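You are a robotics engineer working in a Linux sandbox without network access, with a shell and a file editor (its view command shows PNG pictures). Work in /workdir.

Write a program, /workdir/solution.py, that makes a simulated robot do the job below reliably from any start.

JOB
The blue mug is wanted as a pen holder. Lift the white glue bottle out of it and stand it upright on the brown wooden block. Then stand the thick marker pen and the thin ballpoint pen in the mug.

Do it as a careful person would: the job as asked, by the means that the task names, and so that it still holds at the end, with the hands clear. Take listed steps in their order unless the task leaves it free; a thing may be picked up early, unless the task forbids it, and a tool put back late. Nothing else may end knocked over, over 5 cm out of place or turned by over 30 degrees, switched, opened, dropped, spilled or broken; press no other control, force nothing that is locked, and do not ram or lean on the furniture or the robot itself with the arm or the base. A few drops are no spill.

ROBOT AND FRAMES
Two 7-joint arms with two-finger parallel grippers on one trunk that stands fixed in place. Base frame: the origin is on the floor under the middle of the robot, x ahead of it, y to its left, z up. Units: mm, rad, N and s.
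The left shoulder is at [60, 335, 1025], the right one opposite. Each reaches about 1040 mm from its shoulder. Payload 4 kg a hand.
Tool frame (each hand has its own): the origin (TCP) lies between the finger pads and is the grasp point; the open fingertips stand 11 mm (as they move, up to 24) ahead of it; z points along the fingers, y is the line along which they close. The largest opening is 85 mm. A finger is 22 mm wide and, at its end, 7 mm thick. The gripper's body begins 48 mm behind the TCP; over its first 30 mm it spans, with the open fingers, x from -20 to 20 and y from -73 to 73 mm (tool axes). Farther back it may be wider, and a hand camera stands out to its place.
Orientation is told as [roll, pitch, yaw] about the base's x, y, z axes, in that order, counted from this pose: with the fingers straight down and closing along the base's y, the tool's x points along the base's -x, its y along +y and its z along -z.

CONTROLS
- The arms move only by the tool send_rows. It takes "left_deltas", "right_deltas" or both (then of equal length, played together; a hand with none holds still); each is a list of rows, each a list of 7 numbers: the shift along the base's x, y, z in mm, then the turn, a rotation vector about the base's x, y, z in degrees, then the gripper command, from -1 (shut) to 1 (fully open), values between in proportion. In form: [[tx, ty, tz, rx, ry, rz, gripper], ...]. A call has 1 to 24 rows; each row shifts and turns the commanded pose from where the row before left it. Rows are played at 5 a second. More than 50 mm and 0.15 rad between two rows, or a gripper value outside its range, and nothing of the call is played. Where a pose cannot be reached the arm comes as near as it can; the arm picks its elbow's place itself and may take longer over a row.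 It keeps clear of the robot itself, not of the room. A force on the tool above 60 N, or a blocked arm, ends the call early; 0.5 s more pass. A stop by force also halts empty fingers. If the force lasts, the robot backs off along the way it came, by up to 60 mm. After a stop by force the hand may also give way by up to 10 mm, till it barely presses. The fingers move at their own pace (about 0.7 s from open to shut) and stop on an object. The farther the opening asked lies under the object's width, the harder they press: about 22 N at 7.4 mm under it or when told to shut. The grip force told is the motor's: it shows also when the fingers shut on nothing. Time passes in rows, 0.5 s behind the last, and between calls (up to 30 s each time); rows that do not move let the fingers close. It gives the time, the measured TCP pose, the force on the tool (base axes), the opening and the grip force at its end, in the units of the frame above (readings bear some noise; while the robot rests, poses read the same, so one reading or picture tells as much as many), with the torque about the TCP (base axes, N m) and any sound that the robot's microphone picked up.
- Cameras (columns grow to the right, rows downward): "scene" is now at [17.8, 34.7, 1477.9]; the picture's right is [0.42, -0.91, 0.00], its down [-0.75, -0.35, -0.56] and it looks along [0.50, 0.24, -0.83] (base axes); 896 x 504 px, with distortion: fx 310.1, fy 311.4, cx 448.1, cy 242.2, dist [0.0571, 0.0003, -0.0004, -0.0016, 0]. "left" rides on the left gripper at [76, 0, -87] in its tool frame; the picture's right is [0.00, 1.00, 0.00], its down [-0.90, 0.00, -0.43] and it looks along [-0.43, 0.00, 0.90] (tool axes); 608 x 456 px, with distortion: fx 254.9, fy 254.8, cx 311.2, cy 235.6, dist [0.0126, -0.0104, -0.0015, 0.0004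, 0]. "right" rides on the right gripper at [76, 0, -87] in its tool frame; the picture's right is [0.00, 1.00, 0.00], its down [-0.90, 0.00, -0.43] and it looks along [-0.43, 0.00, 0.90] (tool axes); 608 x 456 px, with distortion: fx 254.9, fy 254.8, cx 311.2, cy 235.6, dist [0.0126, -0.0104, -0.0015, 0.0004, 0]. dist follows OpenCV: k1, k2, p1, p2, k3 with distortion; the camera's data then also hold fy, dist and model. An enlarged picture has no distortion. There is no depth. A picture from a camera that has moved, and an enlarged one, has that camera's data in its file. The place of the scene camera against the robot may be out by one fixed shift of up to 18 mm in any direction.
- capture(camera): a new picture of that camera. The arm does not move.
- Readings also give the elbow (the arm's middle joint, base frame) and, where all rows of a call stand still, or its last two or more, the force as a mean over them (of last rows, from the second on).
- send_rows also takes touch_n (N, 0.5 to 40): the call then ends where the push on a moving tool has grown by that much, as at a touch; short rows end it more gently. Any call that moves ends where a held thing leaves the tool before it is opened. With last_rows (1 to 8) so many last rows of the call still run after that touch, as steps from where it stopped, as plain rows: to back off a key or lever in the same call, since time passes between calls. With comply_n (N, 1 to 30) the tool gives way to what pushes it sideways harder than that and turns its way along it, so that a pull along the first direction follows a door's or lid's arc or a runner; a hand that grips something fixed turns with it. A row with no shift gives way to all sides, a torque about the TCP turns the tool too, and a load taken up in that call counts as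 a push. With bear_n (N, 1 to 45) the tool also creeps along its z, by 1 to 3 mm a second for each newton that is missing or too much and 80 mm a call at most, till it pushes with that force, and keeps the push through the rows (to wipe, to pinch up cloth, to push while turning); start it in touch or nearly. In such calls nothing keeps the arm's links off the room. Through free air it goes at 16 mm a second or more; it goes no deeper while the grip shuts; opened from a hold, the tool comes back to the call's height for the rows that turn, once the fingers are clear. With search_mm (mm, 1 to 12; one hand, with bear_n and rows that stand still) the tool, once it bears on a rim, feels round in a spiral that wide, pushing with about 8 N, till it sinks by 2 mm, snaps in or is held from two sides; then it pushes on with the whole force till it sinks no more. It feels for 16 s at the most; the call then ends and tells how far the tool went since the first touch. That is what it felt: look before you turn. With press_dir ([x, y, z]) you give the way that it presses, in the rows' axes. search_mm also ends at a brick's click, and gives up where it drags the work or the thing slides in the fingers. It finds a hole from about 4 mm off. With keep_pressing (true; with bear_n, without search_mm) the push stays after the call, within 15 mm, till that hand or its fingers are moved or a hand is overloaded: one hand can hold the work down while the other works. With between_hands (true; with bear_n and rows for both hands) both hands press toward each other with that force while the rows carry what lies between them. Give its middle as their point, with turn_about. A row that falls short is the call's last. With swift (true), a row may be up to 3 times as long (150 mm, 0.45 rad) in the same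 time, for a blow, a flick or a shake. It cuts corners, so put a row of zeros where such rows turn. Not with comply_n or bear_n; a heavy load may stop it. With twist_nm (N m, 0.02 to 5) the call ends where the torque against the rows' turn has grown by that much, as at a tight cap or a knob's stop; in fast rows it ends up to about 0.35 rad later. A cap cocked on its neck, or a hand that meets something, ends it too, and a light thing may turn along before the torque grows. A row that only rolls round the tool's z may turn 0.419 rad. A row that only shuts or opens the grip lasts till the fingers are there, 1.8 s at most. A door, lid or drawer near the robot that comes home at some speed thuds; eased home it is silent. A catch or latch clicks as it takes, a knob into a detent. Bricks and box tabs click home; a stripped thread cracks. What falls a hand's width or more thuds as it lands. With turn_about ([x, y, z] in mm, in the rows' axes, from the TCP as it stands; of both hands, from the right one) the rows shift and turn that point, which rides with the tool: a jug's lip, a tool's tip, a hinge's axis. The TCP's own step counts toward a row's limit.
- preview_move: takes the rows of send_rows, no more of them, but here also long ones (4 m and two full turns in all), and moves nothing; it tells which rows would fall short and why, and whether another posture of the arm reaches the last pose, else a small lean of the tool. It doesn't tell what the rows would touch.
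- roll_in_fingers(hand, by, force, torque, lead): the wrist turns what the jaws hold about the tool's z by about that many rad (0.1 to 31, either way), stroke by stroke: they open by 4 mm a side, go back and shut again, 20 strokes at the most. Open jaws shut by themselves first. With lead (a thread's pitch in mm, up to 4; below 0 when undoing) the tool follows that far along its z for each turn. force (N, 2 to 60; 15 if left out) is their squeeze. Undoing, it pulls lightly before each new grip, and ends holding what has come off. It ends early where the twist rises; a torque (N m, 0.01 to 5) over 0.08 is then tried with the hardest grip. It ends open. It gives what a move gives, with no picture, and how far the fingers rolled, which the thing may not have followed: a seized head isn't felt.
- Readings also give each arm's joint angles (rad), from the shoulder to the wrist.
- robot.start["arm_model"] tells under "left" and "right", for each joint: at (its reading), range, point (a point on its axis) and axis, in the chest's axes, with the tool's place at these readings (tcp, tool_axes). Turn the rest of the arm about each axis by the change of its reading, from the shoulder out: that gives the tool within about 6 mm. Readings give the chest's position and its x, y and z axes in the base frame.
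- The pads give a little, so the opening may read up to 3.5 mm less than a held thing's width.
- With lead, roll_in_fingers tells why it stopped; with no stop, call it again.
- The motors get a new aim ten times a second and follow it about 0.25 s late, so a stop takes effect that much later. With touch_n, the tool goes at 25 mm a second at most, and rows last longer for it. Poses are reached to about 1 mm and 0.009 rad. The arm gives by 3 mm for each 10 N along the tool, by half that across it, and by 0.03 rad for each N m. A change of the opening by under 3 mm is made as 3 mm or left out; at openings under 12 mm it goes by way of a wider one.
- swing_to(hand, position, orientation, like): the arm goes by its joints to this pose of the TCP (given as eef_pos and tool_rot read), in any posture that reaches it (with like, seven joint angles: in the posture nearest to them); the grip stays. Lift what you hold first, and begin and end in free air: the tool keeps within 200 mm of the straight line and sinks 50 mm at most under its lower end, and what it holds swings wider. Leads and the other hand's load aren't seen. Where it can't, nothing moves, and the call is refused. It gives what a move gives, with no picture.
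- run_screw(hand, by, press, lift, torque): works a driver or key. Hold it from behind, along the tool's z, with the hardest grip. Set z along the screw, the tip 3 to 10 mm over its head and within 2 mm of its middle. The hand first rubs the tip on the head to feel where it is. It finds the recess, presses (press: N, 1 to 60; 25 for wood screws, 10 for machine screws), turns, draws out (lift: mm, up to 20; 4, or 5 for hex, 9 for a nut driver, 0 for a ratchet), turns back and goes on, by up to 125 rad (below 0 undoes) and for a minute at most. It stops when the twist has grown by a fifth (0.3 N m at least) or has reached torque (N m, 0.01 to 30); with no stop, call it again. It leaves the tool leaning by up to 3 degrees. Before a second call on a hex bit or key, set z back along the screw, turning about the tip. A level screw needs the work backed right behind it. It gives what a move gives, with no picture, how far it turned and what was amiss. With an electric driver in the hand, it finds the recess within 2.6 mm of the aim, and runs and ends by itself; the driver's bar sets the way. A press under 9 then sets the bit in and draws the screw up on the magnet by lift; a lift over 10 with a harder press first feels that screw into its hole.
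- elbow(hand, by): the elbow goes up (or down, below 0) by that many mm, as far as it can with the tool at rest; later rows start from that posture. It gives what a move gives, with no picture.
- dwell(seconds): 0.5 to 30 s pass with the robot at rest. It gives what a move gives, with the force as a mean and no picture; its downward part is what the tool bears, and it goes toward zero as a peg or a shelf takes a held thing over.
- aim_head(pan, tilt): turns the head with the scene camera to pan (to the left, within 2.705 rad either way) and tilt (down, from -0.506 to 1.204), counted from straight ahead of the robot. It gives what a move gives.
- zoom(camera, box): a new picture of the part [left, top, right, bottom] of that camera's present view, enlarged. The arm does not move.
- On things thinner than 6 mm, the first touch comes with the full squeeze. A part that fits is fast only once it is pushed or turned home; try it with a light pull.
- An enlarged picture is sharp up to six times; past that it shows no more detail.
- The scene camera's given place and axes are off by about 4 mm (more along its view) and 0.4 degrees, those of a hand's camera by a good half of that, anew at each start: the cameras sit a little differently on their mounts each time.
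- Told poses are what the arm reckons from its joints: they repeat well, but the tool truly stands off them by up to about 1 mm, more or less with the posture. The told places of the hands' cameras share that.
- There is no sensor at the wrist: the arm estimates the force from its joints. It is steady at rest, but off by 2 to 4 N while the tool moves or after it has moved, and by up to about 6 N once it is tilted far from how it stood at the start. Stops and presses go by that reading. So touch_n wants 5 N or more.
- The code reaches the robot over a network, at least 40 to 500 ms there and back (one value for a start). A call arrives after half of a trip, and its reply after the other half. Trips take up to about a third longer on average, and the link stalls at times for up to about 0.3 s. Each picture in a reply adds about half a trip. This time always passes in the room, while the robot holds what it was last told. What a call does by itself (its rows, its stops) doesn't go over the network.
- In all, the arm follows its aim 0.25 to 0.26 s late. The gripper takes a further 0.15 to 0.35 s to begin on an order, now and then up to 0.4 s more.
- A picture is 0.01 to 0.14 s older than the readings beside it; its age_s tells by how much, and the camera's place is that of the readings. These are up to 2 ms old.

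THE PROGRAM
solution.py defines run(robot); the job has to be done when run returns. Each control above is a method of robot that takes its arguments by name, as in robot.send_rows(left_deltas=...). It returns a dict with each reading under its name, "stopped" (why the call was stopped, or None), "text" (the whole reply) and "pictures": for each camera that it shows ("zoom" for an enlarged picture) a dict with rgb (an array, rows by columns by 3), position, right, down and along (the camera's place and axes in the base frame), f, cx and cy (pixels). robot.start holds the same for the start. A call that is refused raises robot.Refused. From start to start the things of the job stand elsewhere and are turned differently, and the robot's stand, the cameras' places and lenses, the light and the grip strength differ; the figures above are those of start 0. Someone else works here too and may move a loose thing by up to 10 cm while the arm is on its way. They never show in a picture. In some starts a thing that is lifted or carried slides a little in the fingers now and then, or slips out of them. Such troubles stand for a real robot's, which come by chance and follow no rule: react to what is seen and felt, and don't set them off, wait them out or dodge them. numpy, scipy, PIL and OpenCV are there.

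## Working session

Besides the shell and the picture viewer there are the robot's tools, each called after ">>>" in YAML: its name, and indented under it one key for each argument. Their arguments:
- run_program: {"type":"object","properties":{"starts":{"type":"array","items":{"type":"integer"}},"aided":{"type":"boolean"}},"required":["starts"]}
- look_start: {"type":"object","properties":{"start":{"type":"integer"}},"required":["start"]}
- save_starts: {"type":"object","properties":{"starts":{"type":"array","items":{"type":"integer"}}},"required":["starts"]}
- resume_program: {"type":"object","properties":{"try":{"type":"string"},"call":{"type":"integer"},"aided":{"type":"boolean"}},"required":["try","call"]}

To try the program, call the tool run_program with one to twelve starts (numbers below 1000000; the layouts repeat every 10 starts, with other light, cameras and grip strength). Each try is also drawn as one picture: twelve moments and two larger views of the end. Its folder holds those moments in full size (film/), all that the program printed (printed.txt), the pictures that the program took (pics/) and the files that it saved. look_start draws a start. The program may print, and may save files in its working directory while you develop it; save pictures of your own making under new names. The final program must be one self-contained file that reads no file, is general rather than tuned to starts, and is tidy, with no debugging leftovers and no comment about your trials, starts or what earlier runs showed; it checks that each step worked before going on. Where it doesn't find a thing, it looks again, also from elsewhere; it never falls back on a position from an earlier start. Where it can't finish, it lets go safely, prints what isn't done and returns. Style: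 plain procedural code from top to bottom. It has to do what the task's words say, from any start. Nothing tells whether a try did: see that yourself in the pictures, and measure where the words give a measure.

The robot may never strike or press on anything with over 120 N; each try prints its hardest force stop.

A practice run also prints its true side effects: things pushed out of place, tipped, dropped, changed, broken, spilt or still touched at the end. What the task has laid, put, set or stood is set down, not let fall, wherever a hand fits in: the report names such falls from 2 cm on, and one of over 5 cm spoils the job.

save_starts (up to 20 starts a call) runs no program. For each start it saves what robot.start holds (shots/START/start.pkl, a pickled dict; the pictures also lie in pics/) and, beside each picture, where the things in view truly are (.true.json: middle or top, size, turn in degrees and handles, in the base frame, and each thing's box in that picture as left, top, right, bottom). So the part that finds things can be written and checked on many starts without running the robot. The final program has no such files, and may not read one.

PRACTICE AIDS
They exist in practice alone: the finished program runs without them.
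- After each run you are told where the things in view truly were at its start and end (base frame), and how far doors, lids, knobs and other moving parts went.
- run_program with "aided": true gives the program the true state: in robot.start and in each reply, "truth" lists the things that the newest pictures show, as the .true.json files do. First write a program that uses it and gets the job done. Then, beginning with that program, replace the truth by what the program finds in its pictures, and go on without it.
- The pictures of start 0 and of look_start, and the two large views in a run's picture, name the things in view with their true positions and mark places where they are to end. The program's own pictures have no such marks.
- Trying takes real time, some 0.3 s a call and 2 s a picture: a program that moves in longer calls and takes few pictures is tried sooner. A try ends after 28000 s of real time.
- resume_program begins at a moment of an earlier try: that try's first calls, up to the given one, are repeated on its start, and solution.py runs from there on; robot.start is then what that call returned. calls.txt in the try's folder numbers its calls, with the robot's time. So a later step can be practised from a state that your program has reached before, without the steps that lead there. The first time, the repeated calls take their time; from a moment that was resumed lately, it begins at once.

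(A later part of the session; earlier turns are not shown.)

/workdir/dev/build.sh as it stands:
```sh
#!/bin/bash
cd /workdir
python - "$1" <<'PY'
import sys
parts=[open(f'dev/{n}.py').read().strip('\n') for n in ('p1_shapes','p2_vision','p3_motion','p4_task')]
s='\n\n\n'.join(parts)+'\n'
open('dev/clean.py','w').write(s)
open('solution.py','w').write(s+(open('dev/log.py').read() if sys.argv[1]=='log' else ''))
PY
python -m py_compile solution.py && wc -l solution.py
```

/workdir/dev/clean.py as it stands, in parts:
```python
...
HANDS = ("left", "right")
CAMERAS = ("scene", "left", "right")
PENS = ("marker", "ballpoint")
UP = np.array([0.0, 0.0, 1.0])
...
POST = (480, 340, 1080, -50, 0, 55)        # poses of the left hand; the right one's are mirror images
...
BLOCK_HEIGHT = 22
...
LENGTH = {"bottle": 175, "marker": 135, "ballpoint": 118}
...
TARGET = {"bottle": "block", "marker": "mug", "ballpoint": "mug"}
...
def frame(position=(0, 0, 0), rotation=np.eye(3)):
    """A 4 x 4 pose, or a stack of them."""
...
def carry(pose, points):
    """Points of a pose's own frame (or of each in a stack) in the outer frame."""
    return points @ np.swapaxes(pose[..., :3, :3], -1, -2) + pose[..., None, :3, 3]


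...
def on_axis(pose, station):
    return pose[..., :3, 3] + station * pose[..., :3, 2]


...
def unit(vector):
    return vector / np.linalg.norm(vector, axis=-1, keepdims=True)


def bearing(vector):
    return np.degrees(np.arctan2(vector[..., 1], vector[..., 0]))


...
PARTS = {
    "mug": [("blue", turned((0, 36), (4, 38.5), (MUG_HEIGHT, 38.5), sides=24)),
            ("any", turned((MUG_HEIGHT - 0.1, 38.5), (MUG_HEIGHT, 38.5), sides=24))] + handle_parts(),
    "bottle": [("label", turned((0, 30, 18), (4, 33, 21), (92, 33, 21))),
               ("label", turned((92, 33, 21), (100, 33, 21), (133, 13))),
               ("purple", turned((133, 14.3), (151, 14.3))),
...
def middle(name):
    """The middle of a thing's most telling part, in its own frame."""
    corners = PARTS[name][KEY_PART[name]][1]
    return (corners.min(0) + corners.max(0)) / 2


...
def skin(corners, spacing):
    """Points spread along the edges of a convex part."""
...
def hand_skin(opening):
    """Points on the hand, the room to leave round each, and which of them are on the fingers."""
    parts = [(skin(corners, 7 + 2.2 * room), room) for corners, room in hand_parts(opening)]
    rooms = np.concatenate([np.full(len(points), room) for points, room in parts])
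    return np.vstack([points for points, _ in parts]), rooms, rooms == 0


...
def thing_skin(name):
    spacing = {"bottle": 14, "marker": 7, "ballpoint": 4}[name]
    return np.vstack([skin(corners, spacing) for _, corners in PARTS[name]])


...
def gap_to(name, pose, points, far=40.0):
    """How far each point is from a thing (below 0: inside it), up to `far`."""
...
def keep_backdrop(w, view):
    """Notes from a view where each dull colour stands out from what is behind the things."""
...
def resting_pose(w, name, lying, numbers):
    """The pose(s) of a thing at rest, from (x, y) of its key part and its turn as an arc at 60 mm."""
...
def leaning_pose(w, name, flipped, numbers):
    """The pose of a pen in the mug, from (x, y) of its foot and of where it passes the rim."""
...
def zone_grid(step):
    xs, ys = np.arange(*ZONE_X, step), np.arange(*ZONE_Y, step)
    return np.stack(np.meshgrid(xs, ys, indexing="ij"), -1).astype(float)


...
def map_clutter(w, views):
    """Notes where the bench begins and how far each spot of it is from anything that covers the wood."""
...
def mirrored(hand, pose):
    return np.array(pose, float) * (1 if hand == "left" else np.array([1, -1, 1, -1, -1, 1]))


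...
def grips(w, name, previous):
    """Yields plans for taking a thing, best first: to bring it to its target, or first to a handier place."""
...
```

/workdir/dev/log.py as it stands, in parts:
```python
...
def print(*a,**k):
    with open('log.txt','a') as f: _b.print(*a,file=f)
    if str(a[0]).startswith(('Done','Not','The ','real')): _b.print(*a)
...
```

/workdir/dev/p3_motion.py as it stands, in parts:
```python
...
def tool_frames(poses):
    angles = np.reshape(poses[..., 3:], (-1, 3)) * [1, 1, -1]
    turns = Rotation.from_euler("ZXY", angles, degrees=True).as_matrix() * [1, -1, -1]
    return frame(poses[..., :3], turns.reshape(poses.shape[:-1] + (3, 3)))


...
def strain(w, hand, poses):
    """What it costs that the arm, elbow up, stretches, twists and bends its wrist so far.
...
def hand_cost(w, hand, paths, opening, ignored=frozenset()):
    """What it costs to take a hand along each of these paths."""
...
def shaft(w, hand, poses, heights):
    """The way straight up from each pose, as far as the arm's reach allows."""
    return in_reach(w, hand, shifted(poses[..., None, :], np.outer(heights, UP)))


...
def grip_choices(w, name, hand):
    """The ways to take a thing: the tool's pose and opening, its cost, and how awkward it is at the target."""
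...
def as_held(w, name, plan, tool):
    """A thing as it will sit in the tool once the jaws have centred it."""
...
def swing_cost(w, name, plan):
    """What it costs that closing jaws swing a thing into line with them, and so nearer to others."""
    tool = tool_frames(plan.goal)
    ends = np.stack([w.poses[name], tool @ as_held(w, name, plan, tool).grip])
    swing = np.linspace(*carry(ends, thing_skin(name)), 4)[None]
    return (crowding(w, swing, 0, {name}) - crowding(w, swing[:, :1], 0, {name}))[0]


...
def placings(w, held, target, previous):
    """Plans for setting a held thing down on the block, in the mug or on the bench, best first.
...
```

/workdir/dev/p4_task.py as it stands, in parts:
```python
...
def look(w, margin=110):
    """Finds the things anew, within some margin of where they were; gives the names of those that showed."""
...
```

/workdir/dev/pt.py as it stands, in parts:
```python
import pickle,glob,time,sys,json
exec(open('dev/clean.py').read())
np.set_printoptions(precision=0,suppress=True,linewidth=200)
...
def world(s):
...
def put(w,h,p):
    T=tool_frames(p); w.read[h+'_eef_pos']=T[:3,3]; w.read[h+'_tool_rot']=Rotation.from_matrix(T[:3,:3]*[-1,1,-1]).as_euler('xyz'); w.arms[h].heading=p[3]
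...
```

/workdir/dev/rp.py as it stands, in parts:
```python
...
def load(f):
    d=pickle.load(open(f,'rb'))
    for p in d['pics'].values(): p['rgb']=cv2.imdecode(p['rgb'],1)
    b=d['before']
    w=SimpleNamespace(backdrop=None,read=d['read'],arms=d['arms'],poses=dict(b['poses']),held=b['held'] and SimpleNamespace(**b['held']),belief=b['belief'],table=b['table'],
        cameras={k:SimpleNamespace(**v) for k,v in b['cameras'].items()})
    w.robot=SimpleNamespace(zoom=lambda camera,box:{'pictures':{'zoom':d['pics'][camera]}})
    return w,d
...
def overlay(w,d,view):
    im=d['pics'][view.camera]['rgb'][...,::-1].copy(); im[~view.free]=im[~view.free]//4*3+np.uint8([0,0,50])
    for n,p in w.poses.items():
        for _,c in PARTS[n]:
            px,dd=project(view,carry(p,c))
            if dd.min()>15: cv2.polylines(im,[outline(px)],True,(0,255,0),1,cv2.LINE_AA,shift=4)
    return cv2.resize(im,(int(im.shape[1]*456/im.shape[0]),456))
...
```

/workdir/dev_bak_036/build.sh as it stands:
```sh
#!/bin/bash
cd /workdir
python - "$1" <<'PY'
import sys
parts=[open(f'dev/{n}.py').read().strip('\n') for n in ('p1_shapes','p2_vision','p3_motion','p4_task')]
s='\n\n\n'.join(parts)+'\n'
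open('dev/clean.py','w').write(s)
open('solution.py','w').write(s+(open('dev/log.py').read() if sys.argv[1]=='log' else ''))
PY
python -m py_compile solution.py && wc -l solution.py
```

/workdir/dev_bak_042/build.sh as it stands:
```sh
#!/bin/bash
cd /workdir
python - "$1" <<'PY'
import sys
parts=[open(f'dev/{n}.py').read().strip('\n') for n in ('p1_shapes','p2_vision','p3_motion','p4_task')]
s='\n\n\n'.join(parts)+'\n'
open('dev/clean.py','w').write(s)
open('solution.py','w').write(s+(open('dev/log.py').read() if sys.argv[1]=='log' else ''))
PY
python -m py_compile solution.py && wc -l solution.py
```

View /workdir/runs/044_start504/film.png

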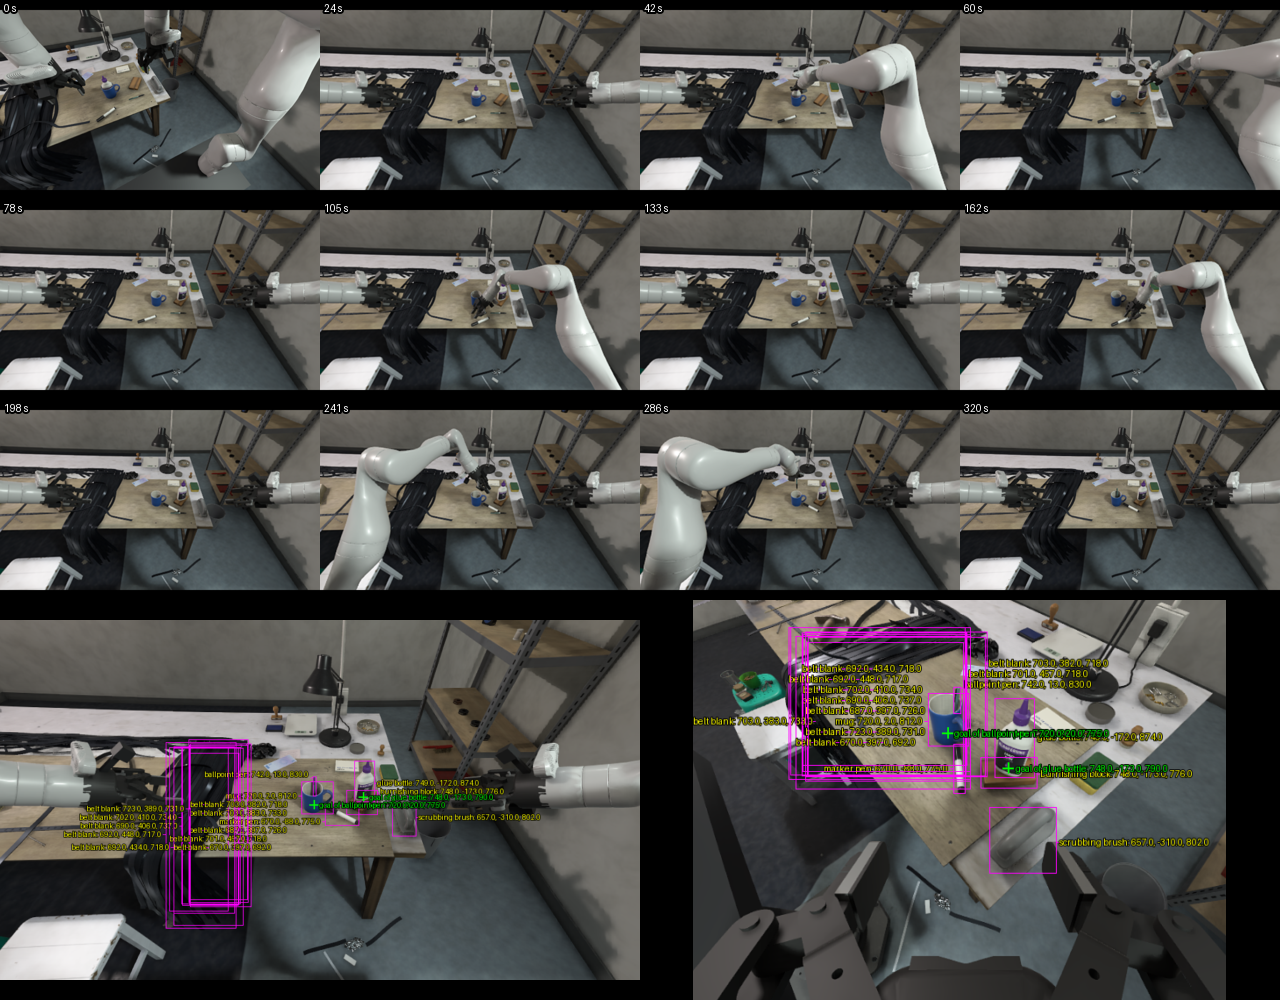

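```bash
cd /workdir; head -3 runs/044_start504/calls.txt | cut -c1-200; awk '{print $1,$2,$3,$4,$5}' runs/044_start504/calls.txt | cut -c1-34 | sed -n '50,130p' | tr '\n' '|' | cut -c1-2600; ls runs/044_start504/pics | wc -l
```

```text
1 1.5 s aim_head
2 7.5 s send_rows
3 12.7 s send_rows
50 100.0 s zoom |51 100.5 s zoom |52 102.9 s send_rows |53 105.5 s send_rows |54 110.7 s send_rows |55 111.9 s send_rows |56 113.6 s send_rows |57 115.2 s send_rows |58 117.2 s send_rows |59 123.7 s send_rows |60 125.7 s send_rows |61 127.5 s send_rows |62 128.6 s elbow |63 128.9 s zoom |64 129.5 s zoom |65 130.0 s zoom |66 133.0 s preview_move |67 139.1 s send_rows |68 139.4 s zoom |69 140.1 s zoom |70 140.6 s zoom |71 142.9 s preview_move |72 149.7 s send_rows |73 150.0 s zoom |74 150.6 s zoom |75 151.1 s zoom |76 154.6 s send_rows |77 157.2 s send_rows |78 161.6 s send_rows |79 162.8 s send_rows |80 164.4 s send_rows |81 166.1 s send_rows |82 166.4 s zoom |83 167.0 s zoom |84 167.5 s zoom |85 170.0 s preview_move |86 175.8 s send_rows |87 181.5 s send_rows |88 184.3 s send_rows |89 186.2 s elbow |90 186.6 s zoom |91 187.2 s zoom |92 187.7 s zoom |93 191.0 s zoom |94 191.6 s zoom |95 192.3 s zoom |96 194.4 s zoom |97 195.0 s zoom |98 195.5 s zoom |99 197.7 s zoom |100 198.3 s zoom |101 198.8 s zoom |102 200.9 s zoom |103 201.5 s zoom |104 202.1 s zoom |105 203.7 s zoom |106 204.3 s zoom |107 204.8 s zoom |108 206.8 s zoom |109 207.5 s zoom |110 208.1 s zoom |111 209.9 s zoom |112 210.5 s zoom |113 211.1 s zoom |114 213.0 s zoom |115 213.6 s zoom |116 214.1 s zoom |117 216.2 s zoom |118 216.9 s zoom |119 217.4 s zoom |120 219.6 s zoom |121 220.2 s zoom |122 220.8 s zoom |123 223.2 s zoom |124 223.8 s zoom |125 224.4 s zoom |126 226.5 s zoom |127 227.1 s zoom |128 227.7 s zoom |129 229.9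 s zoom |130 230.6 s zoom |
204
```

```bash
cd /workdir && bash dev/build.sh log && cat dev/pt8.py | cut -c1-220
```

```text
1374 solution.py
# random displacements of things, with relocation chains and the bench's clutter
import sys
exec(open('dev/pt.py').read().split("if __name__")[0])
rng=np.random.default_rng(int(sys.argv[1])); N=int(sys.argv[2]); spin=float(sys.argv[3]); names=sys.argv[4].split(',')
def free(w,n):
    pts=carry(w.poses[n],np.vstack([skin(c,8) for _,c in PARTS[n]]))
    if pts[:,0].min()<w.front+5: return False
    return all(gap_to(k,w.poses[k],pts).min()>5 and (k!='mug' or np.linalg.norm(pts[:,:2]-w.poses[k][:2,3],axis=1).min()>43) for k in w.poses if k!=n and not(n=='mug' and k=='bottle'))
bad=0; rel=0
for i in range(N):
    s=i%10; w=world(s); n=rng.choice(names); old=dict(w.poses)
    G=zone_grid(5); mx,my=old['mug'][:2,3]
    cov=(((G[...,1]<my-275)|(G[...,1]>my+330)|(G[...,0]>mx+230))&(G[...,0]>w.front+10)).astype(np.uint8)
    w.clutter=5*(cv2.distanceTransform(1-cov,cv2.DIST_L2,3)-cv2.distanceTransform(cov,cv2.DIST_L2,3))
    for _ in range(100):
        a=rng.uniform(0,6.283); d=rng.uniform(50,100)
        c=on_axis(old[n],LENGTH.get(n,0)/2)
        M=frame([d*np.cos(a),d*np.sin(a),0])@turned_about(c,np.radians(rng.uniform(-spin,spin))*UP)
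        w.poses[n]=M@old[n]
        if n=='mug': w.poses['bottle']=M@old['bottle']
        if free(w,n): break
    out=f'{i} L{s} moved {n} to {on_axis(w.poses[n],LENGTH.get(n,0)/2)[:2]} mug {w.poses["mug"][:2,3]} block {w.poses["block"][:2,3]}'; fail=False; show=False
    for k in TARGET:
        for t in range(4):
            g=next(grips(w,k,None),None)
            if g is None: out+=f' | NO GRIP {k} @{on_axis(w.poses[k],LENGTH[k]/2)[:2]} y{bearing(w.poses[k][:3,2]):.0f}'; fail=True; break
            hp=carry(tool_frames(g.goal),hand_skin(g.opening)[0]); hit=np.all(np.abs(hp-(mx-63,my-330,802))<(70,33,38),axis=1).any(); show|=hit
            h=g.hand; put(w,h,g.goal); w.held=as_held(w,k,g,tool_frames(g.goal)); w.arms[h].opening=0
            ps=placings(w,w.held,TARGET[k],None); done=bool(ps)
            p=(ps or placings(w,w.held,None,None))[0]; P=tool_frames(p.goal)@w.held.grip
            out+=f' | {k[:3]} {g.key[1:4]} {g.cost:.1f}+{g.awkward:.1f}{" BRUSH" if hit else ""} {"" if done else "RELOC"}{p.cost:.1f}'
            if not done:
                show=True; rel+=1
                w.poses[k]=resting_pose(w,k,w.held.lying,[*carry(P,middle(k)[None])[0][:2],np.radians(bearing(P[:3,2 if w.held.lying else 0]))*60])
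            elif k=='bottle': w.poses[k]=frame(8*UP)@P
            else:
                d=unit((on_axis(P,LENGTH[k]-w.held.foot)-on_axis(P,w.held.foot))[:2]); w.poses[k]=leaning_pose(w,k,w.held.foot>0,np.r_[-5*d,30*d])
            w.held=None; put(w,h,mirrored(h,POST))
            if done: break
        else: fail=True; out+=' LOOP'
        if fail: break
    bad+=fail
    if fail or show: print(out,flush=True)
print('bad',bad,'relocated',rel,'of',N)
```

>>> run_program:
  starts: [504]

```text
start 504: the program ran to its end; ended at 315 s after 150 calls; force stops 0; side effects: none; picture: runs/045_start504/film.png
truly, at the start (base frame, mm): glue bottle middle [720.0, 20.0, 859.0], turned -90.0 degrees; burnishing block middle [748.0, -173.0, 776.0], turned 145.0 degrees; marker pen middle [566.0, 81.0, 774.0], turned 114.0 degrees; mug middle [720.0, 2.0, 812.0], turned -90.0 degrees; ballpoint pen middle [620.0, -140.0, 769.0], turned -90.0 degrees; scrubbing brush middle [657.0, -310.0, 802.0], turned 0.0 degrees
truly, at the end (base frame, mm): glue bottle middle [749.0, -173.0, 874.0], turned -69.0 degrees; burnishing block middle [748.0, -173.0, 776.0], turned 145.0 degrees; marker pen middle [718.0, 42.0, 839.0], turned -94.0 degrees; mug middle [720.0, 2.0, 812.0], turned -90.0 degrees; ballpoint pen middle [731.0, 33.0, 827.0], turned -94.0 degrees; scrubbing brush middle [657.0, -310.0, 802.0], turned 0.0 degrees; belt blank middle [690.0, 406.0, 737.0], its own corners [[1100.0, 414.0, 770.0], [486.0, 424.0, 771.0], [466.0, 403.0, 489.0], [1010.0, 383.0, 773.0]], 100% lying open; belt blank middle [687.0, 397.0, 726.0], its own corners [[1102.0, 402.0, 761.0], [476.0, 388.0, 618.0], [482.0, 320.0, 459.0], [1015.0, 371.0, 772.0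]], 100% lying open; belt blank middle [702.0, 410.0, 734.0], its own corners [[1127.0, 405.0, 762.0], [471.0, 373.0, 489.0], [470.0, 355.0, 494.0], [1035.0, 384.0, 770.0]], 100% lying open; belt blank middle [703.0, 383.0, 733.0], its own corners [[1125.0, 373.0, 761.0], [496.0, 421.0, 765.0], [486.0, 326.0, 491.0], [1036.0, 348.0, 769.0]], 100% lying open; belt blank middle [692.0, 448.0, 717.0], its own corners [[1063.0, 439.0, 772.0], [424.0, 474.0, 695.0], [422.0, 445.0, 389.0], [1152.0, 410.0, 766.0]], 100% lying open; belt blank middle [723.0, 389.0, 731.0], its own corners [[1180.0, 382.0, 761.0], [491.0, 424.0, 764.0], [484.0, 330.0, 473.0], [1119.0, 363.0, 766.0]], 100% lying open; belt blank middle [701.0, 457.0, 718.0], its own corners [[1164.0, 472.0, 768.0], [425.0, 475.0, 404.0], [425.0, 457.0, 403.0], [983.0, 432.0, 770.0]], 100% lying open; belt blank middle [670.0, 397.0, 692.0], its own corners [[1093.0, 387.0, 769.0], [452.0, 443.0, 588.0], [455.0, 412.0, 319.0], [761.0, 348.0, 766.0]], 100% lying open; belt blank middle [692.0, 434.0, 718.0], its own corners [[707.0, 456.0, 766.0], [465.0, 437.0, 540.0], [470.0, 406.0, 410.0], [1044.0, 409.0, 770.0]], 100% lying open; belt blank middle [703.0, 382.0, 718.0], its own corners [[1143.0, 358.0, 761.0], [492.0, 412.0, 761.0], [488.0, 384.0, 418.0], [1083.0, 340.0, 761.0]], 100% lying open
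The marker has left the fingers.
Done: the glue bottle stands on the block, and both pens stand in the mug.
real 308 cpu 64
```

```bash
cd /workdir && ls runs/044_start504/pics | tr '\n' ' ' | cut -c1-1500; echo; cat runs/044_start504/pics/$(ls runs/044_start504/pics | grep json | sed -n 35p); echo; bash dev/ev.sh 045_start504 | grep -v SWING | cut -c1-130 | sed 's/ q\[[^]]*\]//'
```

```text
000_left.json 000_left.png 000_right.json 000_right.png 000_scene.json 000_scene.png 006_zoom.json 006_zoom.png 007_zoom.json 007_zoom.png 008_zoom.json 008_zoom.png 009_zoom.json 009_zoom.png 010_zoom.json 010_zoom.png 011_zoom.json 011_zoom.png 015_zoom.json 015_zoom.png 016_zoom.json 016_zoom.png 018_zoom.json 018_zoom.png 026_zoom.json 026_zoom.png 027_zoom.json 027_zoom.png 028_zoom.json 028_zoom.png 033_zoom.json 033_zoom.png 034_zoom.json 034_zoom.png 035_zoom.json 035_zoom.png 040_zoom.json 040_zoom.png 041_zoom.json 041_zoom.png 043_zoom.json 043_zoom.png 051_zoom.json 051_zoom.png 052_zoom.json 052_zoom.png 053_zoom.json 053_zoom.png 057_zoom.json 057_zoom.png 058_zoom.json 058_zoom.png 059_zoom.json 059_zoom.png 063_zoom.json 063_zoom.png 064_zoom.json 064_zoom.png 065_zoom.json 065_zoom.png 080_zoom.json 080_zoom.png 081_zoom.json 081_zoom.png 082_zoom.json 082_zoom.png 086_zoom.json 086_zoom.png 087_zoom.json 087_zoom.png 089_zoom.json 089_zoom.png 093_zoom.json 093_zoom.png 094_zoom.json 094_zoom.png 095_zoom.json 095_zoom.png 103_zoom.json 103_zoom.png 104_zoom.json 104_zoom.png 105_zoom.json 105_zoom.png 113_zoom.json 113_zoom.png 114_zoom.json 114_zoom.png 115_zoom.json 115_zoom.png 116_zoom.json 116_zoom.png 117_zoom.json 117_zoom.png 118_zoom.json 118_zoom.png 119_zoom.json 119_zoom.png 120_zoom.json 120_zoom.png 121_zoom.json 121_zoom.png 122_zoom.json 122_zoom.png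 124_zoom.json 124_zoom.png 125_zoom.json 125_zoom.png 126_zoom.json 126_zoom.png 127_zoom.js

{"position": [462.6, 361.3, 1192.4], "right": [-0.7655, -0.6434, 0.0057], "down": [-0.562, 0.6642, -0.4929], "along": [0.3134, -0.3804, -0.8701], "f": 475.3, "cx": 217.0, "cy": 431.1, "age_s": 0.133}
== 045_start504
  plan right cost0.72 goal[716,16,922,28,0,40] ('right',0,40) 
  plan right cost1.81 goal[747,-177,937,49,0,40]  [35.3  0.   0.   0.   0.   0. ]
   t64 r n24 [747,-176,942,48,0,40] w29.3 touch
  plan right cost1.31 goal[590,26,793,-67,0,-36] ('right',-1,36,0,20) 
   t111 r n24 [589,27,790,-66,0,-36] w37.7 touch
   t115 r n4 [589,26,817,-67,0,-36] w0.0 STOP stopped in row 4 (right hand): the held thing left
The marker has left the fingers.
LOOK9 mar m0.69 s2.7 @[566,81,774] y113 e0
   t162 r n24 [588,26,790,-67,0,-36] w37.9 touch
  plan right cost1.68 goal[713,24,898,59,-1,47]  [30.5 -1.   6.6 -6.3  5.  -4. ]
LOOK15 mar m0.62 s1.4 @[720,39,839] y-109 e-73
  plan left cost1.27 goal[621,-83,792,90,0,-36] ('left',-1,36,0,20) 
LOOK16 mar m0.63 s0.9 @[709,23,835] y-142 e60
   t254 l n24 [621,-84,791,89,0,-36] w28.8 touch
LOOK18 mar m0.80 s0.6 @[722,39,838] y-110 e-67
  plan left cost3.24 goal[722,5,898,3,1,48]  [ 28.7   1.2   5.7   8.9 -11.7   8.9]
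LOOK21 mar m0.54 s0.4 @[712,23,838] y-112 e-67
LOOK22 mar m0.69 s1.1 @[718,36,838] y-106 e-67 | bal m0.78 s0.6 @[733,33,829] y-93 e-67
Done: the glue bottle stands on the block,and both pens stand in the mug.
real 308 cpu 64
```

```bash
cd /workdir && cat > dev/r504.py <<'E'
exec(open('dev/rp.py').read())
def pics(ns):
    out={}
    for cam,n in zip(CAMERAS,ns):
        f=f'runs/044_start504/pics/{n:03d}_zoom'; p=json.load(open(f+'.json')); p['rgb']=cv2.imread(f+'.png')[...,::-1].copy(); out[cam]=p
    return out
def st(ns):
    w0,d=load('runs/045_start504/look01.pkl'); w0.missed=[]; look(w0); keep_backdrop(w0,w0.views[0]); map_clutter(w0,w0.views)
    w,d=load('runs/045_start504/look09.pkl'); w.missed=[]; w.backdrop=w0.backdrop; d['pics'].update(pics(ns)); w.poses.pop('marker',None)
    print(look(w)); map_clutter(w,w.views); return w,d
if __name__=='__main__':
  ims=[]
  for ns in ((80,81,82),(113,114,115)):
    w,d=st(ns); ims.append(np.hstack([overlay(w,d,v) for v in w.views]))
    for n in LENGTH: print(n,on_axis(w.poses[n],0),on_axis(w.poses[n],LENGTH[n]))
    name='marker'; plans=[p for h in HANDS for p in grip_choices(w,name,h)]
    for plan in plans:
        path = shaft(w, plan.hand, plan.goal, (20, 45, 70, 100, 130, 165, 200)); P=np.vstack([plan.goal, path])[None]
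        plan.risk = hand_cost(w, plan.hand, P, plan.opening)[0]; plan.sw=swing_cost(w,name,plan); plan.st=strain(w,plan.hand,P).max()
        pts,rooms,_=hand_skin(plan.opening); pts=carry(tool_frames(P),pts)
        plan.g={n[:3]:round((gap_to(n,w.poses[n],pts,25.)-rooms).min()) for n in w.poses}
    for p in sorted(plans,key=lambda p:p.cost+p.risk+p.sw)[:8]:
        print(p.key,f'cost{p.cost:.1f} risk{p.risk:.1f} sw{p.sw:.1f} strain{p.st:.1f}',p.g,[f'{pl[0].cost:.1f}' if pl else None for t in ('mug',None) for pl in [placings(w,as_held(w,name,p,tool_frames(p.goal)),t,None)]])
  W=min(i.shape[1] for i in ims); cv2.imwrite('my/r504.jpg',np.vstack([i[:,:W] for i in ims]))
E
python dev/r504.py
```

```text
{'ballpoint', 'marker', 'mug', 'block', 'bottle'}
bottle [ 750.6 -171.9  787.3] [ 750.6 -171.9  962.3]
marker [578.1 -70.  774.3] [515.3  49.6 774.3]
ballpoint [620.5 -80.3 769.8] [ 621.8 -198.3  769.8]
('left', -1, -20, 0, 20) cost0.0 risk1.0 sw0.0 strain0.2 {'mug': 15, 'bot': 15, 'blo': 15, 'bal': 15, 'mar': 10} ['7.2', '1.3']
('right', -1, 30, 0, 20) cost0.0 risk1.2 sw0.0 strain0.4 {'mug': 15, 'bot': 15, 'blo': 15, 'bal': 15, 'mar': 10} ['2.0', '1.7']
('right', -1, 20, 0, 20) cost0.0 risk1.2 sw0.0 strain0.4 {'mug': 15, 'bot': 15, 'blo': 15, 'bal': 15, 'mar': 10} ['2.2', '1.6']
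('right', -1, 10, 0, 20) cost0.0 risk1.2 sw0.0 strain0.4 {'mug': 15, 'bot': 15, 'blo': 15, 'bal': 15, 'mar': 10} ['2.7', '1.6']
('right', 1, -20, 0, 20) cost0.0 risk1.3 sw0.0 strain0.4 {'mug': 15, 'bot': 15, 'blo': 15, 'bal': 15, 'mar': 10} ['7.6', '1.4']
('right', 1, -45, 0, 20) cost0.0 risk1.3 sw0.0 strain0.4 {'mug': 15, 'bot': 15, 'blo': 15, 'bal': 15, 'mar': 10} [None, '1.3']
('right', -1, -20, 0, 20) cost0.0 risk1.3 sw0.0 strain0.4 {'mug': 15, 'bot': 15, 'blo': 15, 'bal': 15, 'mar': 10} ['7.7', '1.4']
('right', -1, 36, 0, 20) cost0.0 risk1.3 sw0.0 strain0.4 {'mug': 15, 'bot': 15, 'blo': 15, 'bal': 14, 'mar': 10} ['1.7', '1.6']
{'ballpoint', 'marker', 'mug', 'block', 'bottle'}
bottle [ 750.1 -171.8  787.2] [ 750.1 -171.8  962.2]
marker [ 633.5 -144.   774.2] [709.5 -32.4 774.2]
ballpoint [620.3 -81.3 769.7] [ 621.6 -199.3  769.7]
('right', -1, 30, 0, 20) cost0.0 risk15.0 sw0.0 strain0.3 {'mug': 15, 'bot': 15, 'blo': 15, 'bal': -1, 'mar': 10} ['2.0', '1.6']
('right', -1, 20, 0, 20) cost0.0 risk15.2 sw0.0 strain0.4 {'mug': 15, 'bot': 15, 'blo': 15, 'bal': -2, 'mar': 10} ['2.2', '1.6']
('right', -1, 30, -15, 12) cost0.6 risk13.4 sw1.5 strain1.9 {'mug': 15, 'bot': 15, 'blo': 15, 'bal': 1, 'mar': 3} ['2.0', '1.6']
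('right', -1, 36, 0, 20) cost0.0 risk15.7 sw0.0 strain0.6 {'mug': 15, 'bot': 15, 'blo': 15, 'bal': -1, 'mar': 10} ['1.7', '1.7']
('right', -1, 20, -15, 12) cost0.6 risk13.7 sw1.5 strain2.7 {'mug': 15, 'bot': 15, 'blo': 15, 'bal': 1, 'mar': 2} ['2.2', '1.6']
('right', -1, 10, 0, 20) cost0.0 risk15.9 sw0.0 strain0.6 {'mug': 15, 'bot': 15, 'blo': 15, 'bal': -2, 'mar': 10} ['2.9', '1.6']
('left', -1, -20, 30, 20) cost1.2 risk14.7 sw0.0 strain0.9 {'mug': 15, 'bot': 15, 'blo': 15, 'bal': -1, 'mar': 6} ['7.2', '1.3']
('right', -1, -20, 30, 20) cost1.2 risk15.2 sw0.0 strain1.3 {'mug': 15, 'bot': 15, 'blo': 15, 'bal': -1, 'mar': 6} ['7.7', '1.4']
```

View /workdir/my/r504.jpg

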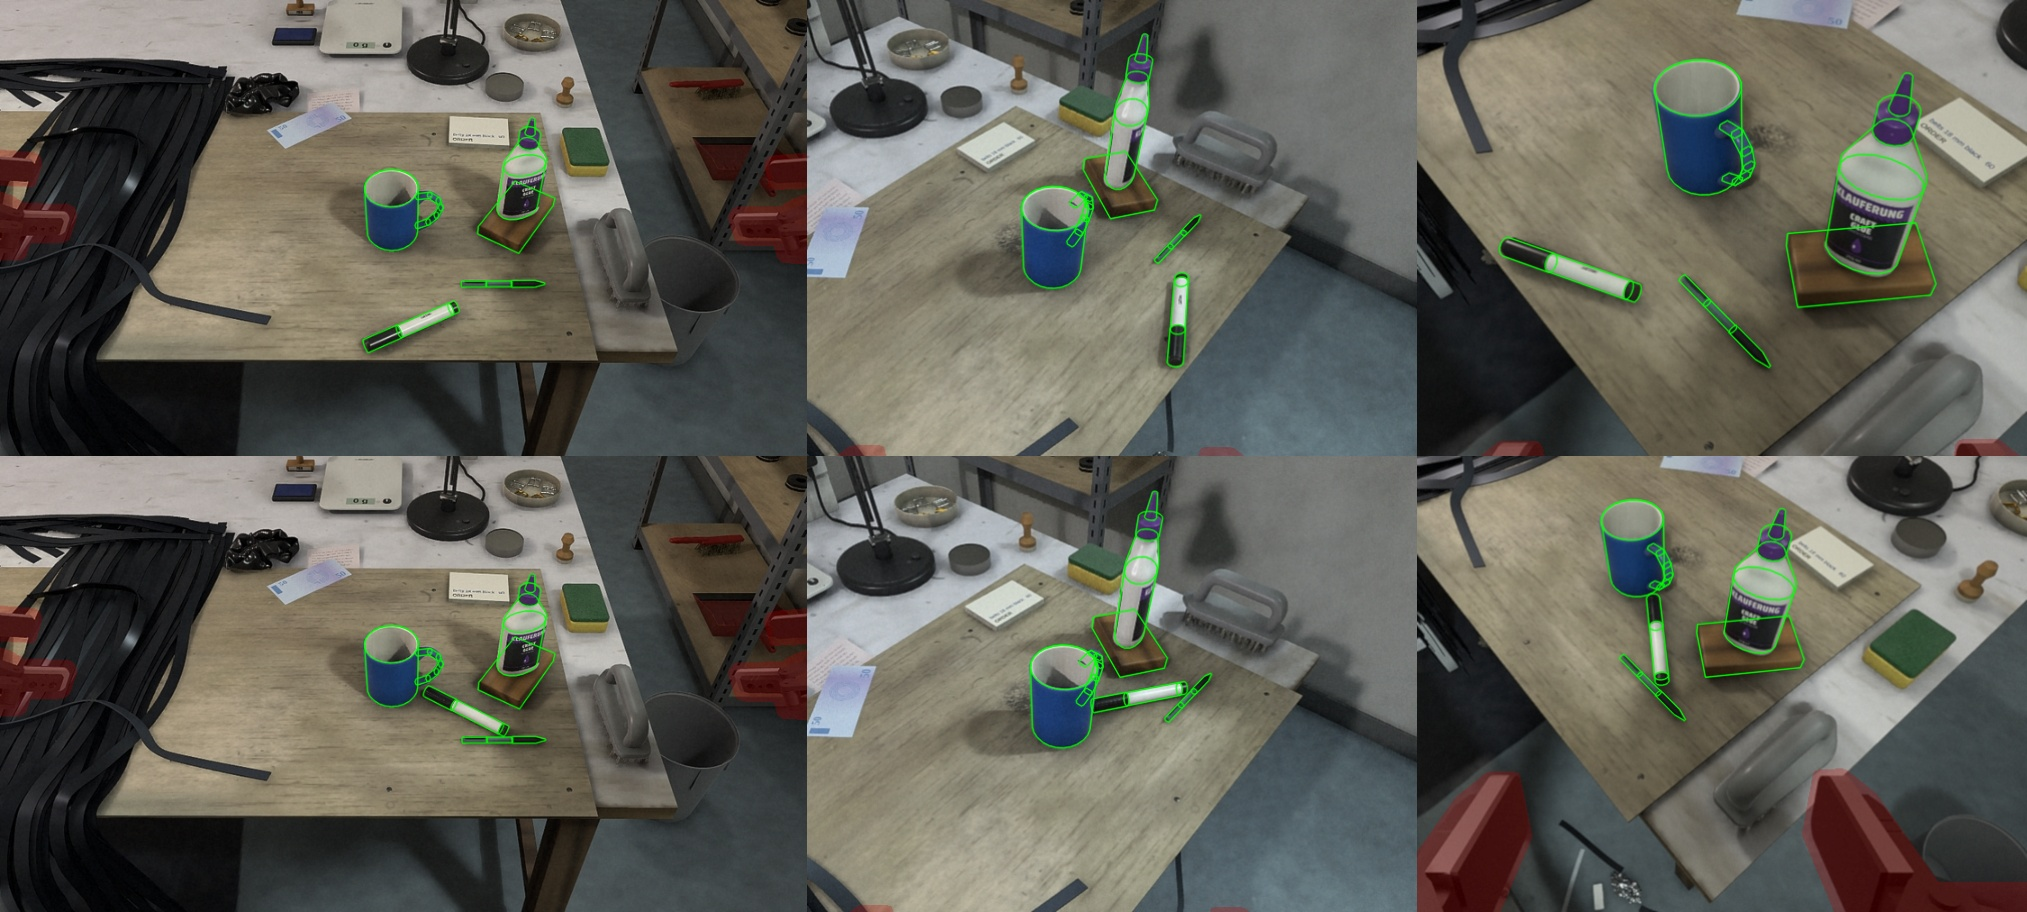

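```bash
cd /workdir && sed -n 1,25p dev/pt.py | cut -c1-220; cat > dev/pt12.py <<'E'
# a pen lands anywhere near the mug, often touching something; can the job still be planned?
import sys
exec(open('dev/pt.py').read().split("if __name__")[0].replace('dev/clean.py',sys.argv[1]))
rng=np.random.default_rng(int(sys.argv[2])); N=int(sys.argv[3])
def gap(w,n):
    pts=carry(w.poses[n],np.vstack([skin(c,3) for _,c in PARTS[n]]))
    if pts[:,0].min()<w.front+5 or np.linalg.norm(pts[:,:2]-w.poses['mug'][:2,3],axis=1).min()<38 or abs(w.poses[n][2,3]-w.table)>12: return -9
    return min(gap_to(k,w.poses[k],pts).min() for k in w.poses if k!=n)
def step(w,k):
    g=next(grips(w,k,None),None)
    if g is None: return None
    h=g.hand; put(w,h,g.goal); w.held=as_held(w,k,g,tool_frames(g.goal)); w.arms[h].opening=0
    ps=placings(w,w.held,TARGET[k],None); done=bool(ps)
    p=(ps or placings(w,w.held,None,None))[0]; P=tool_frames(p.goal)@w.held.grip
    if not done: w.poses[k]=resting_pose(w,k,w.held.lying,[*carry(P,middle(k)[None])[0][:2],np.radians(bearing(P[:3,2]))*60])
    else:
        d=unit((on_axis(P,LENGTH[k]-w.held.foot)-on_axis(P,w.held.foot))[:2]); w.poses[k]=leaning_pose(w,k,w.held.foot>0,np.r_[-5*d,30*d])
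    w.held=None; put(w,h,mirrored(h,POST)); return done,g
bad=swap=rel=0; t0=time.process_time()
for i in range(N):
    s=i%10; w=world(s); n=PENS[(i//10)%2]; mx,my=w.poses['mug'][:2,3]; G=zone_grid(5)
    cov=(((G[...,1]<my-275)|(G[...,1]>my+330)|(G[...,0]>mx+230))&(G[...,0]>w.front+10)).astype(np.uint8)
    w.clutter=5*(cv2.distanceTransform(1-cov,cv2.DIST_L2,3)-cv2.distanceTransform(cov,cv2.DIST_L2,3))
    w.poses['bottle']=frame(BLOCK_HEIGHT*UP)@w.poses['block']
    if n=='ballpoint': w.poses['marker']=leaning_pose(w,'marker',False,[-5,0,30,0])
    while True:
        w.poses[n]=resting_pose(w,n,True,[mx+rng.uniform(-200,60),my+rng.uniform(-220,150),rng.uniform(0,377)])
        if 0<gap(w,n)<3: break
    out=f'{i} L{s} {n} {on_axis(w.poses[n],0)[:2]} {on_axis(w.poses[n],LENGTH[n])[:2]} mug {mx,my} near '+','.join(k[:3] for k in w.poses if k!=n and gap_to(k,w.poses[k],carry(w.poses[n],thing_skin(n))).min()<15)
    left=list(PENS[PENS.index(n):]); swapped=False
    for t in range(8):
        for k in left:
            r=step(w,k)
            if r: break
            swapped=True; out+=f' | no {k[:3]}'
        if not r: break
        out+=f' | {k[:3]} {r[1].station:.0f} {r[1].key[1:4]} {r[1].cost:.1f} {"" if r[0] else "RELOC"}'; rel+=not r[0]
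        if r[0]: left.remove(k)
        if not left: break
    bad+=bool(left); swap+=swapped and not left
    if left or swapped: print('BAD' if left else 'swap',out.replace('np.float64',''),flush=True)
print('bad',bad,'swapped',swap,'relocated',rel,'of',N,'cpu',round(time.process_time()-t0))
E
cp dev/clean.py my/old.py; export OMP_NUM_THREADS=1; (timeout 550 python dev/pt12.py my/old.py 1 60 > my/a.txt 2>&1 &); timeout 550 python dev/pt12.py my/old.py 2 60 > my/b.txt 2>&1; sleep 15; cut -c1-170 my/a.txt my/b.txt
```

```text
import pickle,glob,time,sys,json
exec(open('dev/clean.py').read())
np.set_printoptions(precision=0,suppress=True,linewidth=200)
NM={'mug':'mug','bottle':'glue bottle','block':'burnishing block','marker':'marker pen','ballpoint':'ballpoint pen'}
def world(s):
    T={}
    for f in glob.glob(f'shots/{s}/pics/*.true.json')+glob.glob(f'shots/1{s}/pics/*.true.json'):
        T.update({t['name']:t for t in json.load(open(f))['things']})
    w=set_up(SimpleNamespace(start=pickle.load(open(f'shots/{s}/start.pkl','rb'))))
    w.table=765.; w.front=T['mug']['centre'][0]-230; w.clutter=np.full(zone_grid(5).shape[:2],200.)
    for h in HANDS: put(w,h,mirrored(h,POST))
    for n in PARTS:
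        t=T[NM[n]]; c=np.array(t['centre'][:2])+([0,18] if n=='mug' else 0)
        w.poses[n]=resting_pose(w,n,n in PENS,[*c,np.radians(t['yaw'])*60])
        if n in PENS: w.poses[n][:2,3]+=c-on_axis(w.poses[n],LENGTH[n]/2)[:2]
    return w
def put(w,h,p):
    T=tool_frames(p); w.read[h+'_eef_pos']=T[:3,3]; w.read[h+'_tool_rot']=Rotation.from_matrix(T[:3,:3]*[-1,1,-1]).as_euler('xyz'); w.arms[h].heading=p[3]
def rooms(w,h,pose,op,ign):
    p,r,_=hand_skin(op); p=carry(tool_frames(pose),p)
    return {n[:3]:round(float((gap_to(n,w.poses[n],p)-r).min())) for n in w.poses if n!=ign and (gap_to(n,w.poses[n],p)-r).min()<20}
if __name__=='__main__':
  for s in range(10):
    w=world(s); print('layout',s)
    for n in TARGET:
swap 0 L0 marker [788. -63.] [680.  19.] mug ((770.0), (120.0)) near blo,bal | no mar | bal 110 (1, -45, 0) 1.1 RELOC | mar 122 (1, 36, 0) 1.9  | bal 8 (-1, 36, 0) 1.1 
BAD 5 L5 marker [869.  62.] [852. -72.] mug ((820.0), (70.0)) near mug | no mar | bal 8 (-1, 36, 0) 1.9  | no mar
BAD 6 L6 marker [746. -20.] [ 831. -125.] mug ((770.0), (20.0)) near mug | no mar | bal 8 (-1, 36, 0) 1.5  | no mar
BAD 10 L0 ballpoint [779. -34.] [810.  79.] mug ((770.0), (120.0)) near blo | no bal
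BAD 13 L3 ballpoint [782. -58.] [707.  33.] mug ((720.0), (70.0)) near mug,blo | no bal
BAD 19 L9 ballpoint [829. 104.] [786.  -6.] mug ((770.0), (70.0)) near mug | no bal
BAD 23 L3 marker [734.  32.] [804. -84.] mug ((720.0), (70.0)) near mug,blo | no mar | bal 8 (-1, 42, 0) 1.9  | no mar
BAD 29 L9 marker [721.  63.] [770. -63.] mug ((770.0), (70.0)) near mug | no mar | bal 8 (-1, 36, 0) 1.3  | no mar
BAD 31 L1 ballpoint [893. 131.] [810.  47.] mug ((820.0), (120.0)) near mug | no bal
BAD 33 L3 ballpoint [767. 144.] [660.  92.] mug ((720.0), (70.0)) near mug | no bal
BAD 35 L5 ballpoint [769.  77.] [819. -30.] mug ((820.0), (70.0)) near mug | no bal
BAD 37 L7 ballpoint [784. -21.] [882. -87.] mug ((770.0), (20.0)) near mug | no bal
BAD 38 L8 ballpoint [834.  66.] [907. 159.] mug ((820.0), (120.0)) near mug | no bal
swap 41 L1 marker [749. -30.] [777. 102.] mug ((820.0), (120.0)) near mug | no mar | bal 8 (-1, 36, 0) 4.1  | mar 13 (-1, 30, 0) 4.9 
BAD 50 L0 ballpoint [ 783. -122.] [792.  -4.] mug ((770.0), (120.0)) near blo | no bal
BAD 55 L5 ballpoint [834.  13.] [904. 108.] mug ((820.0), (70.0)) near mug | no bal
BAD 58 L8 ballpoint [900. -11.] [851.  96.] mug ((820.0), (120.0)) near mug,blo | no bal
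bad 15 swapped 2 relocated 5 of 60 cpu 248
BAD 5 L5 marker [859. 186.] [770.  85.] mug ((820.0), (70.0)) near mug | no mar | bal 8 (-1, 36, 0) 1.9  | no mar
BAD 8 L8 marker [868. -79.] [875.  56.] mug ((820.0), (120.0)) near blo | no mar | bal 8 (-1, 36, 0) 1.9  | no mar
BAD 11 L1 ballpoint [850. 201.] [759. 126.] mug ((820.0), (120.0)) near mug | no bal
BAD 14 L4 ballpoint [ 691. -137.] [760. -42.] mug ((720.0), (20.0)) near blo | no bal
BAD 19 L9 ballpoint [812. -20.] [719.  53.] mug ((770.0), (70.0)) near mug | no bal
BAD 23 L3 marker [651. -27.] [785. -17.] mug ((720.0), (70.0)) near blo | no mar | bal 8 (-1, 42, 0) 3.3  | no mar
BAD 24 L4 marker [666.  -8.] [ 747. -116.] mug ((720.0), (20.0)) near mug,blo | no mar | bal 8 (-1, 36, 0) 1.3  | no mar
BAD 29 L9 marker [713.  54.] [815. -34.] mug ((770.0), (70.0)) near mug | no mar | bal 8 (-1, 36, 0) 1.3  | no mar
BAD 31 L1 ballpoint [903.  70.] [845. -33.] mug ((820.0), (120.0)) near blo | no bal
BAD 32 L2 ballpoint [871. 191.] [794. 103.] mug ((820.0), (70.0)) near mug | no bal
BAD 35 L5 ballpoint [893.  -4.] [782.  36.] mug ((820.0), (70.0)) near mug | no bal
BAD 36 L6 ballpoint [779. -92.] [ 874. -162.] mug ((770.0), (20.0)) near blo | no bal
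swap 44 L4 marker [ 630. -179.] [730. -88.] mug ((720.0), (20.0)) near blo,bal | no mar | bal 8 (-1, 36, 0) 1.3  | mar 13 (-1, 36, 15) 7.2 
BAD 49 L9 marker [871. -35.] [751.  26.] mug ((770.0), (70.0)) near mug,blo | no mar | bal 8 (-1, 36, 0) 1.3  | no mar
BAD 51 L1 ballpoint [833.  81.] [900. -17.] mug ((820.0), (120.0)) near mug | no bal
BAD 56 L6 ballpoint [ 833. -121.] [770. -21.] mug ((770.0), (20.0)) near mug | no bal
bad 15 swapped 1 relocated 5 of 60 cpu 252
```

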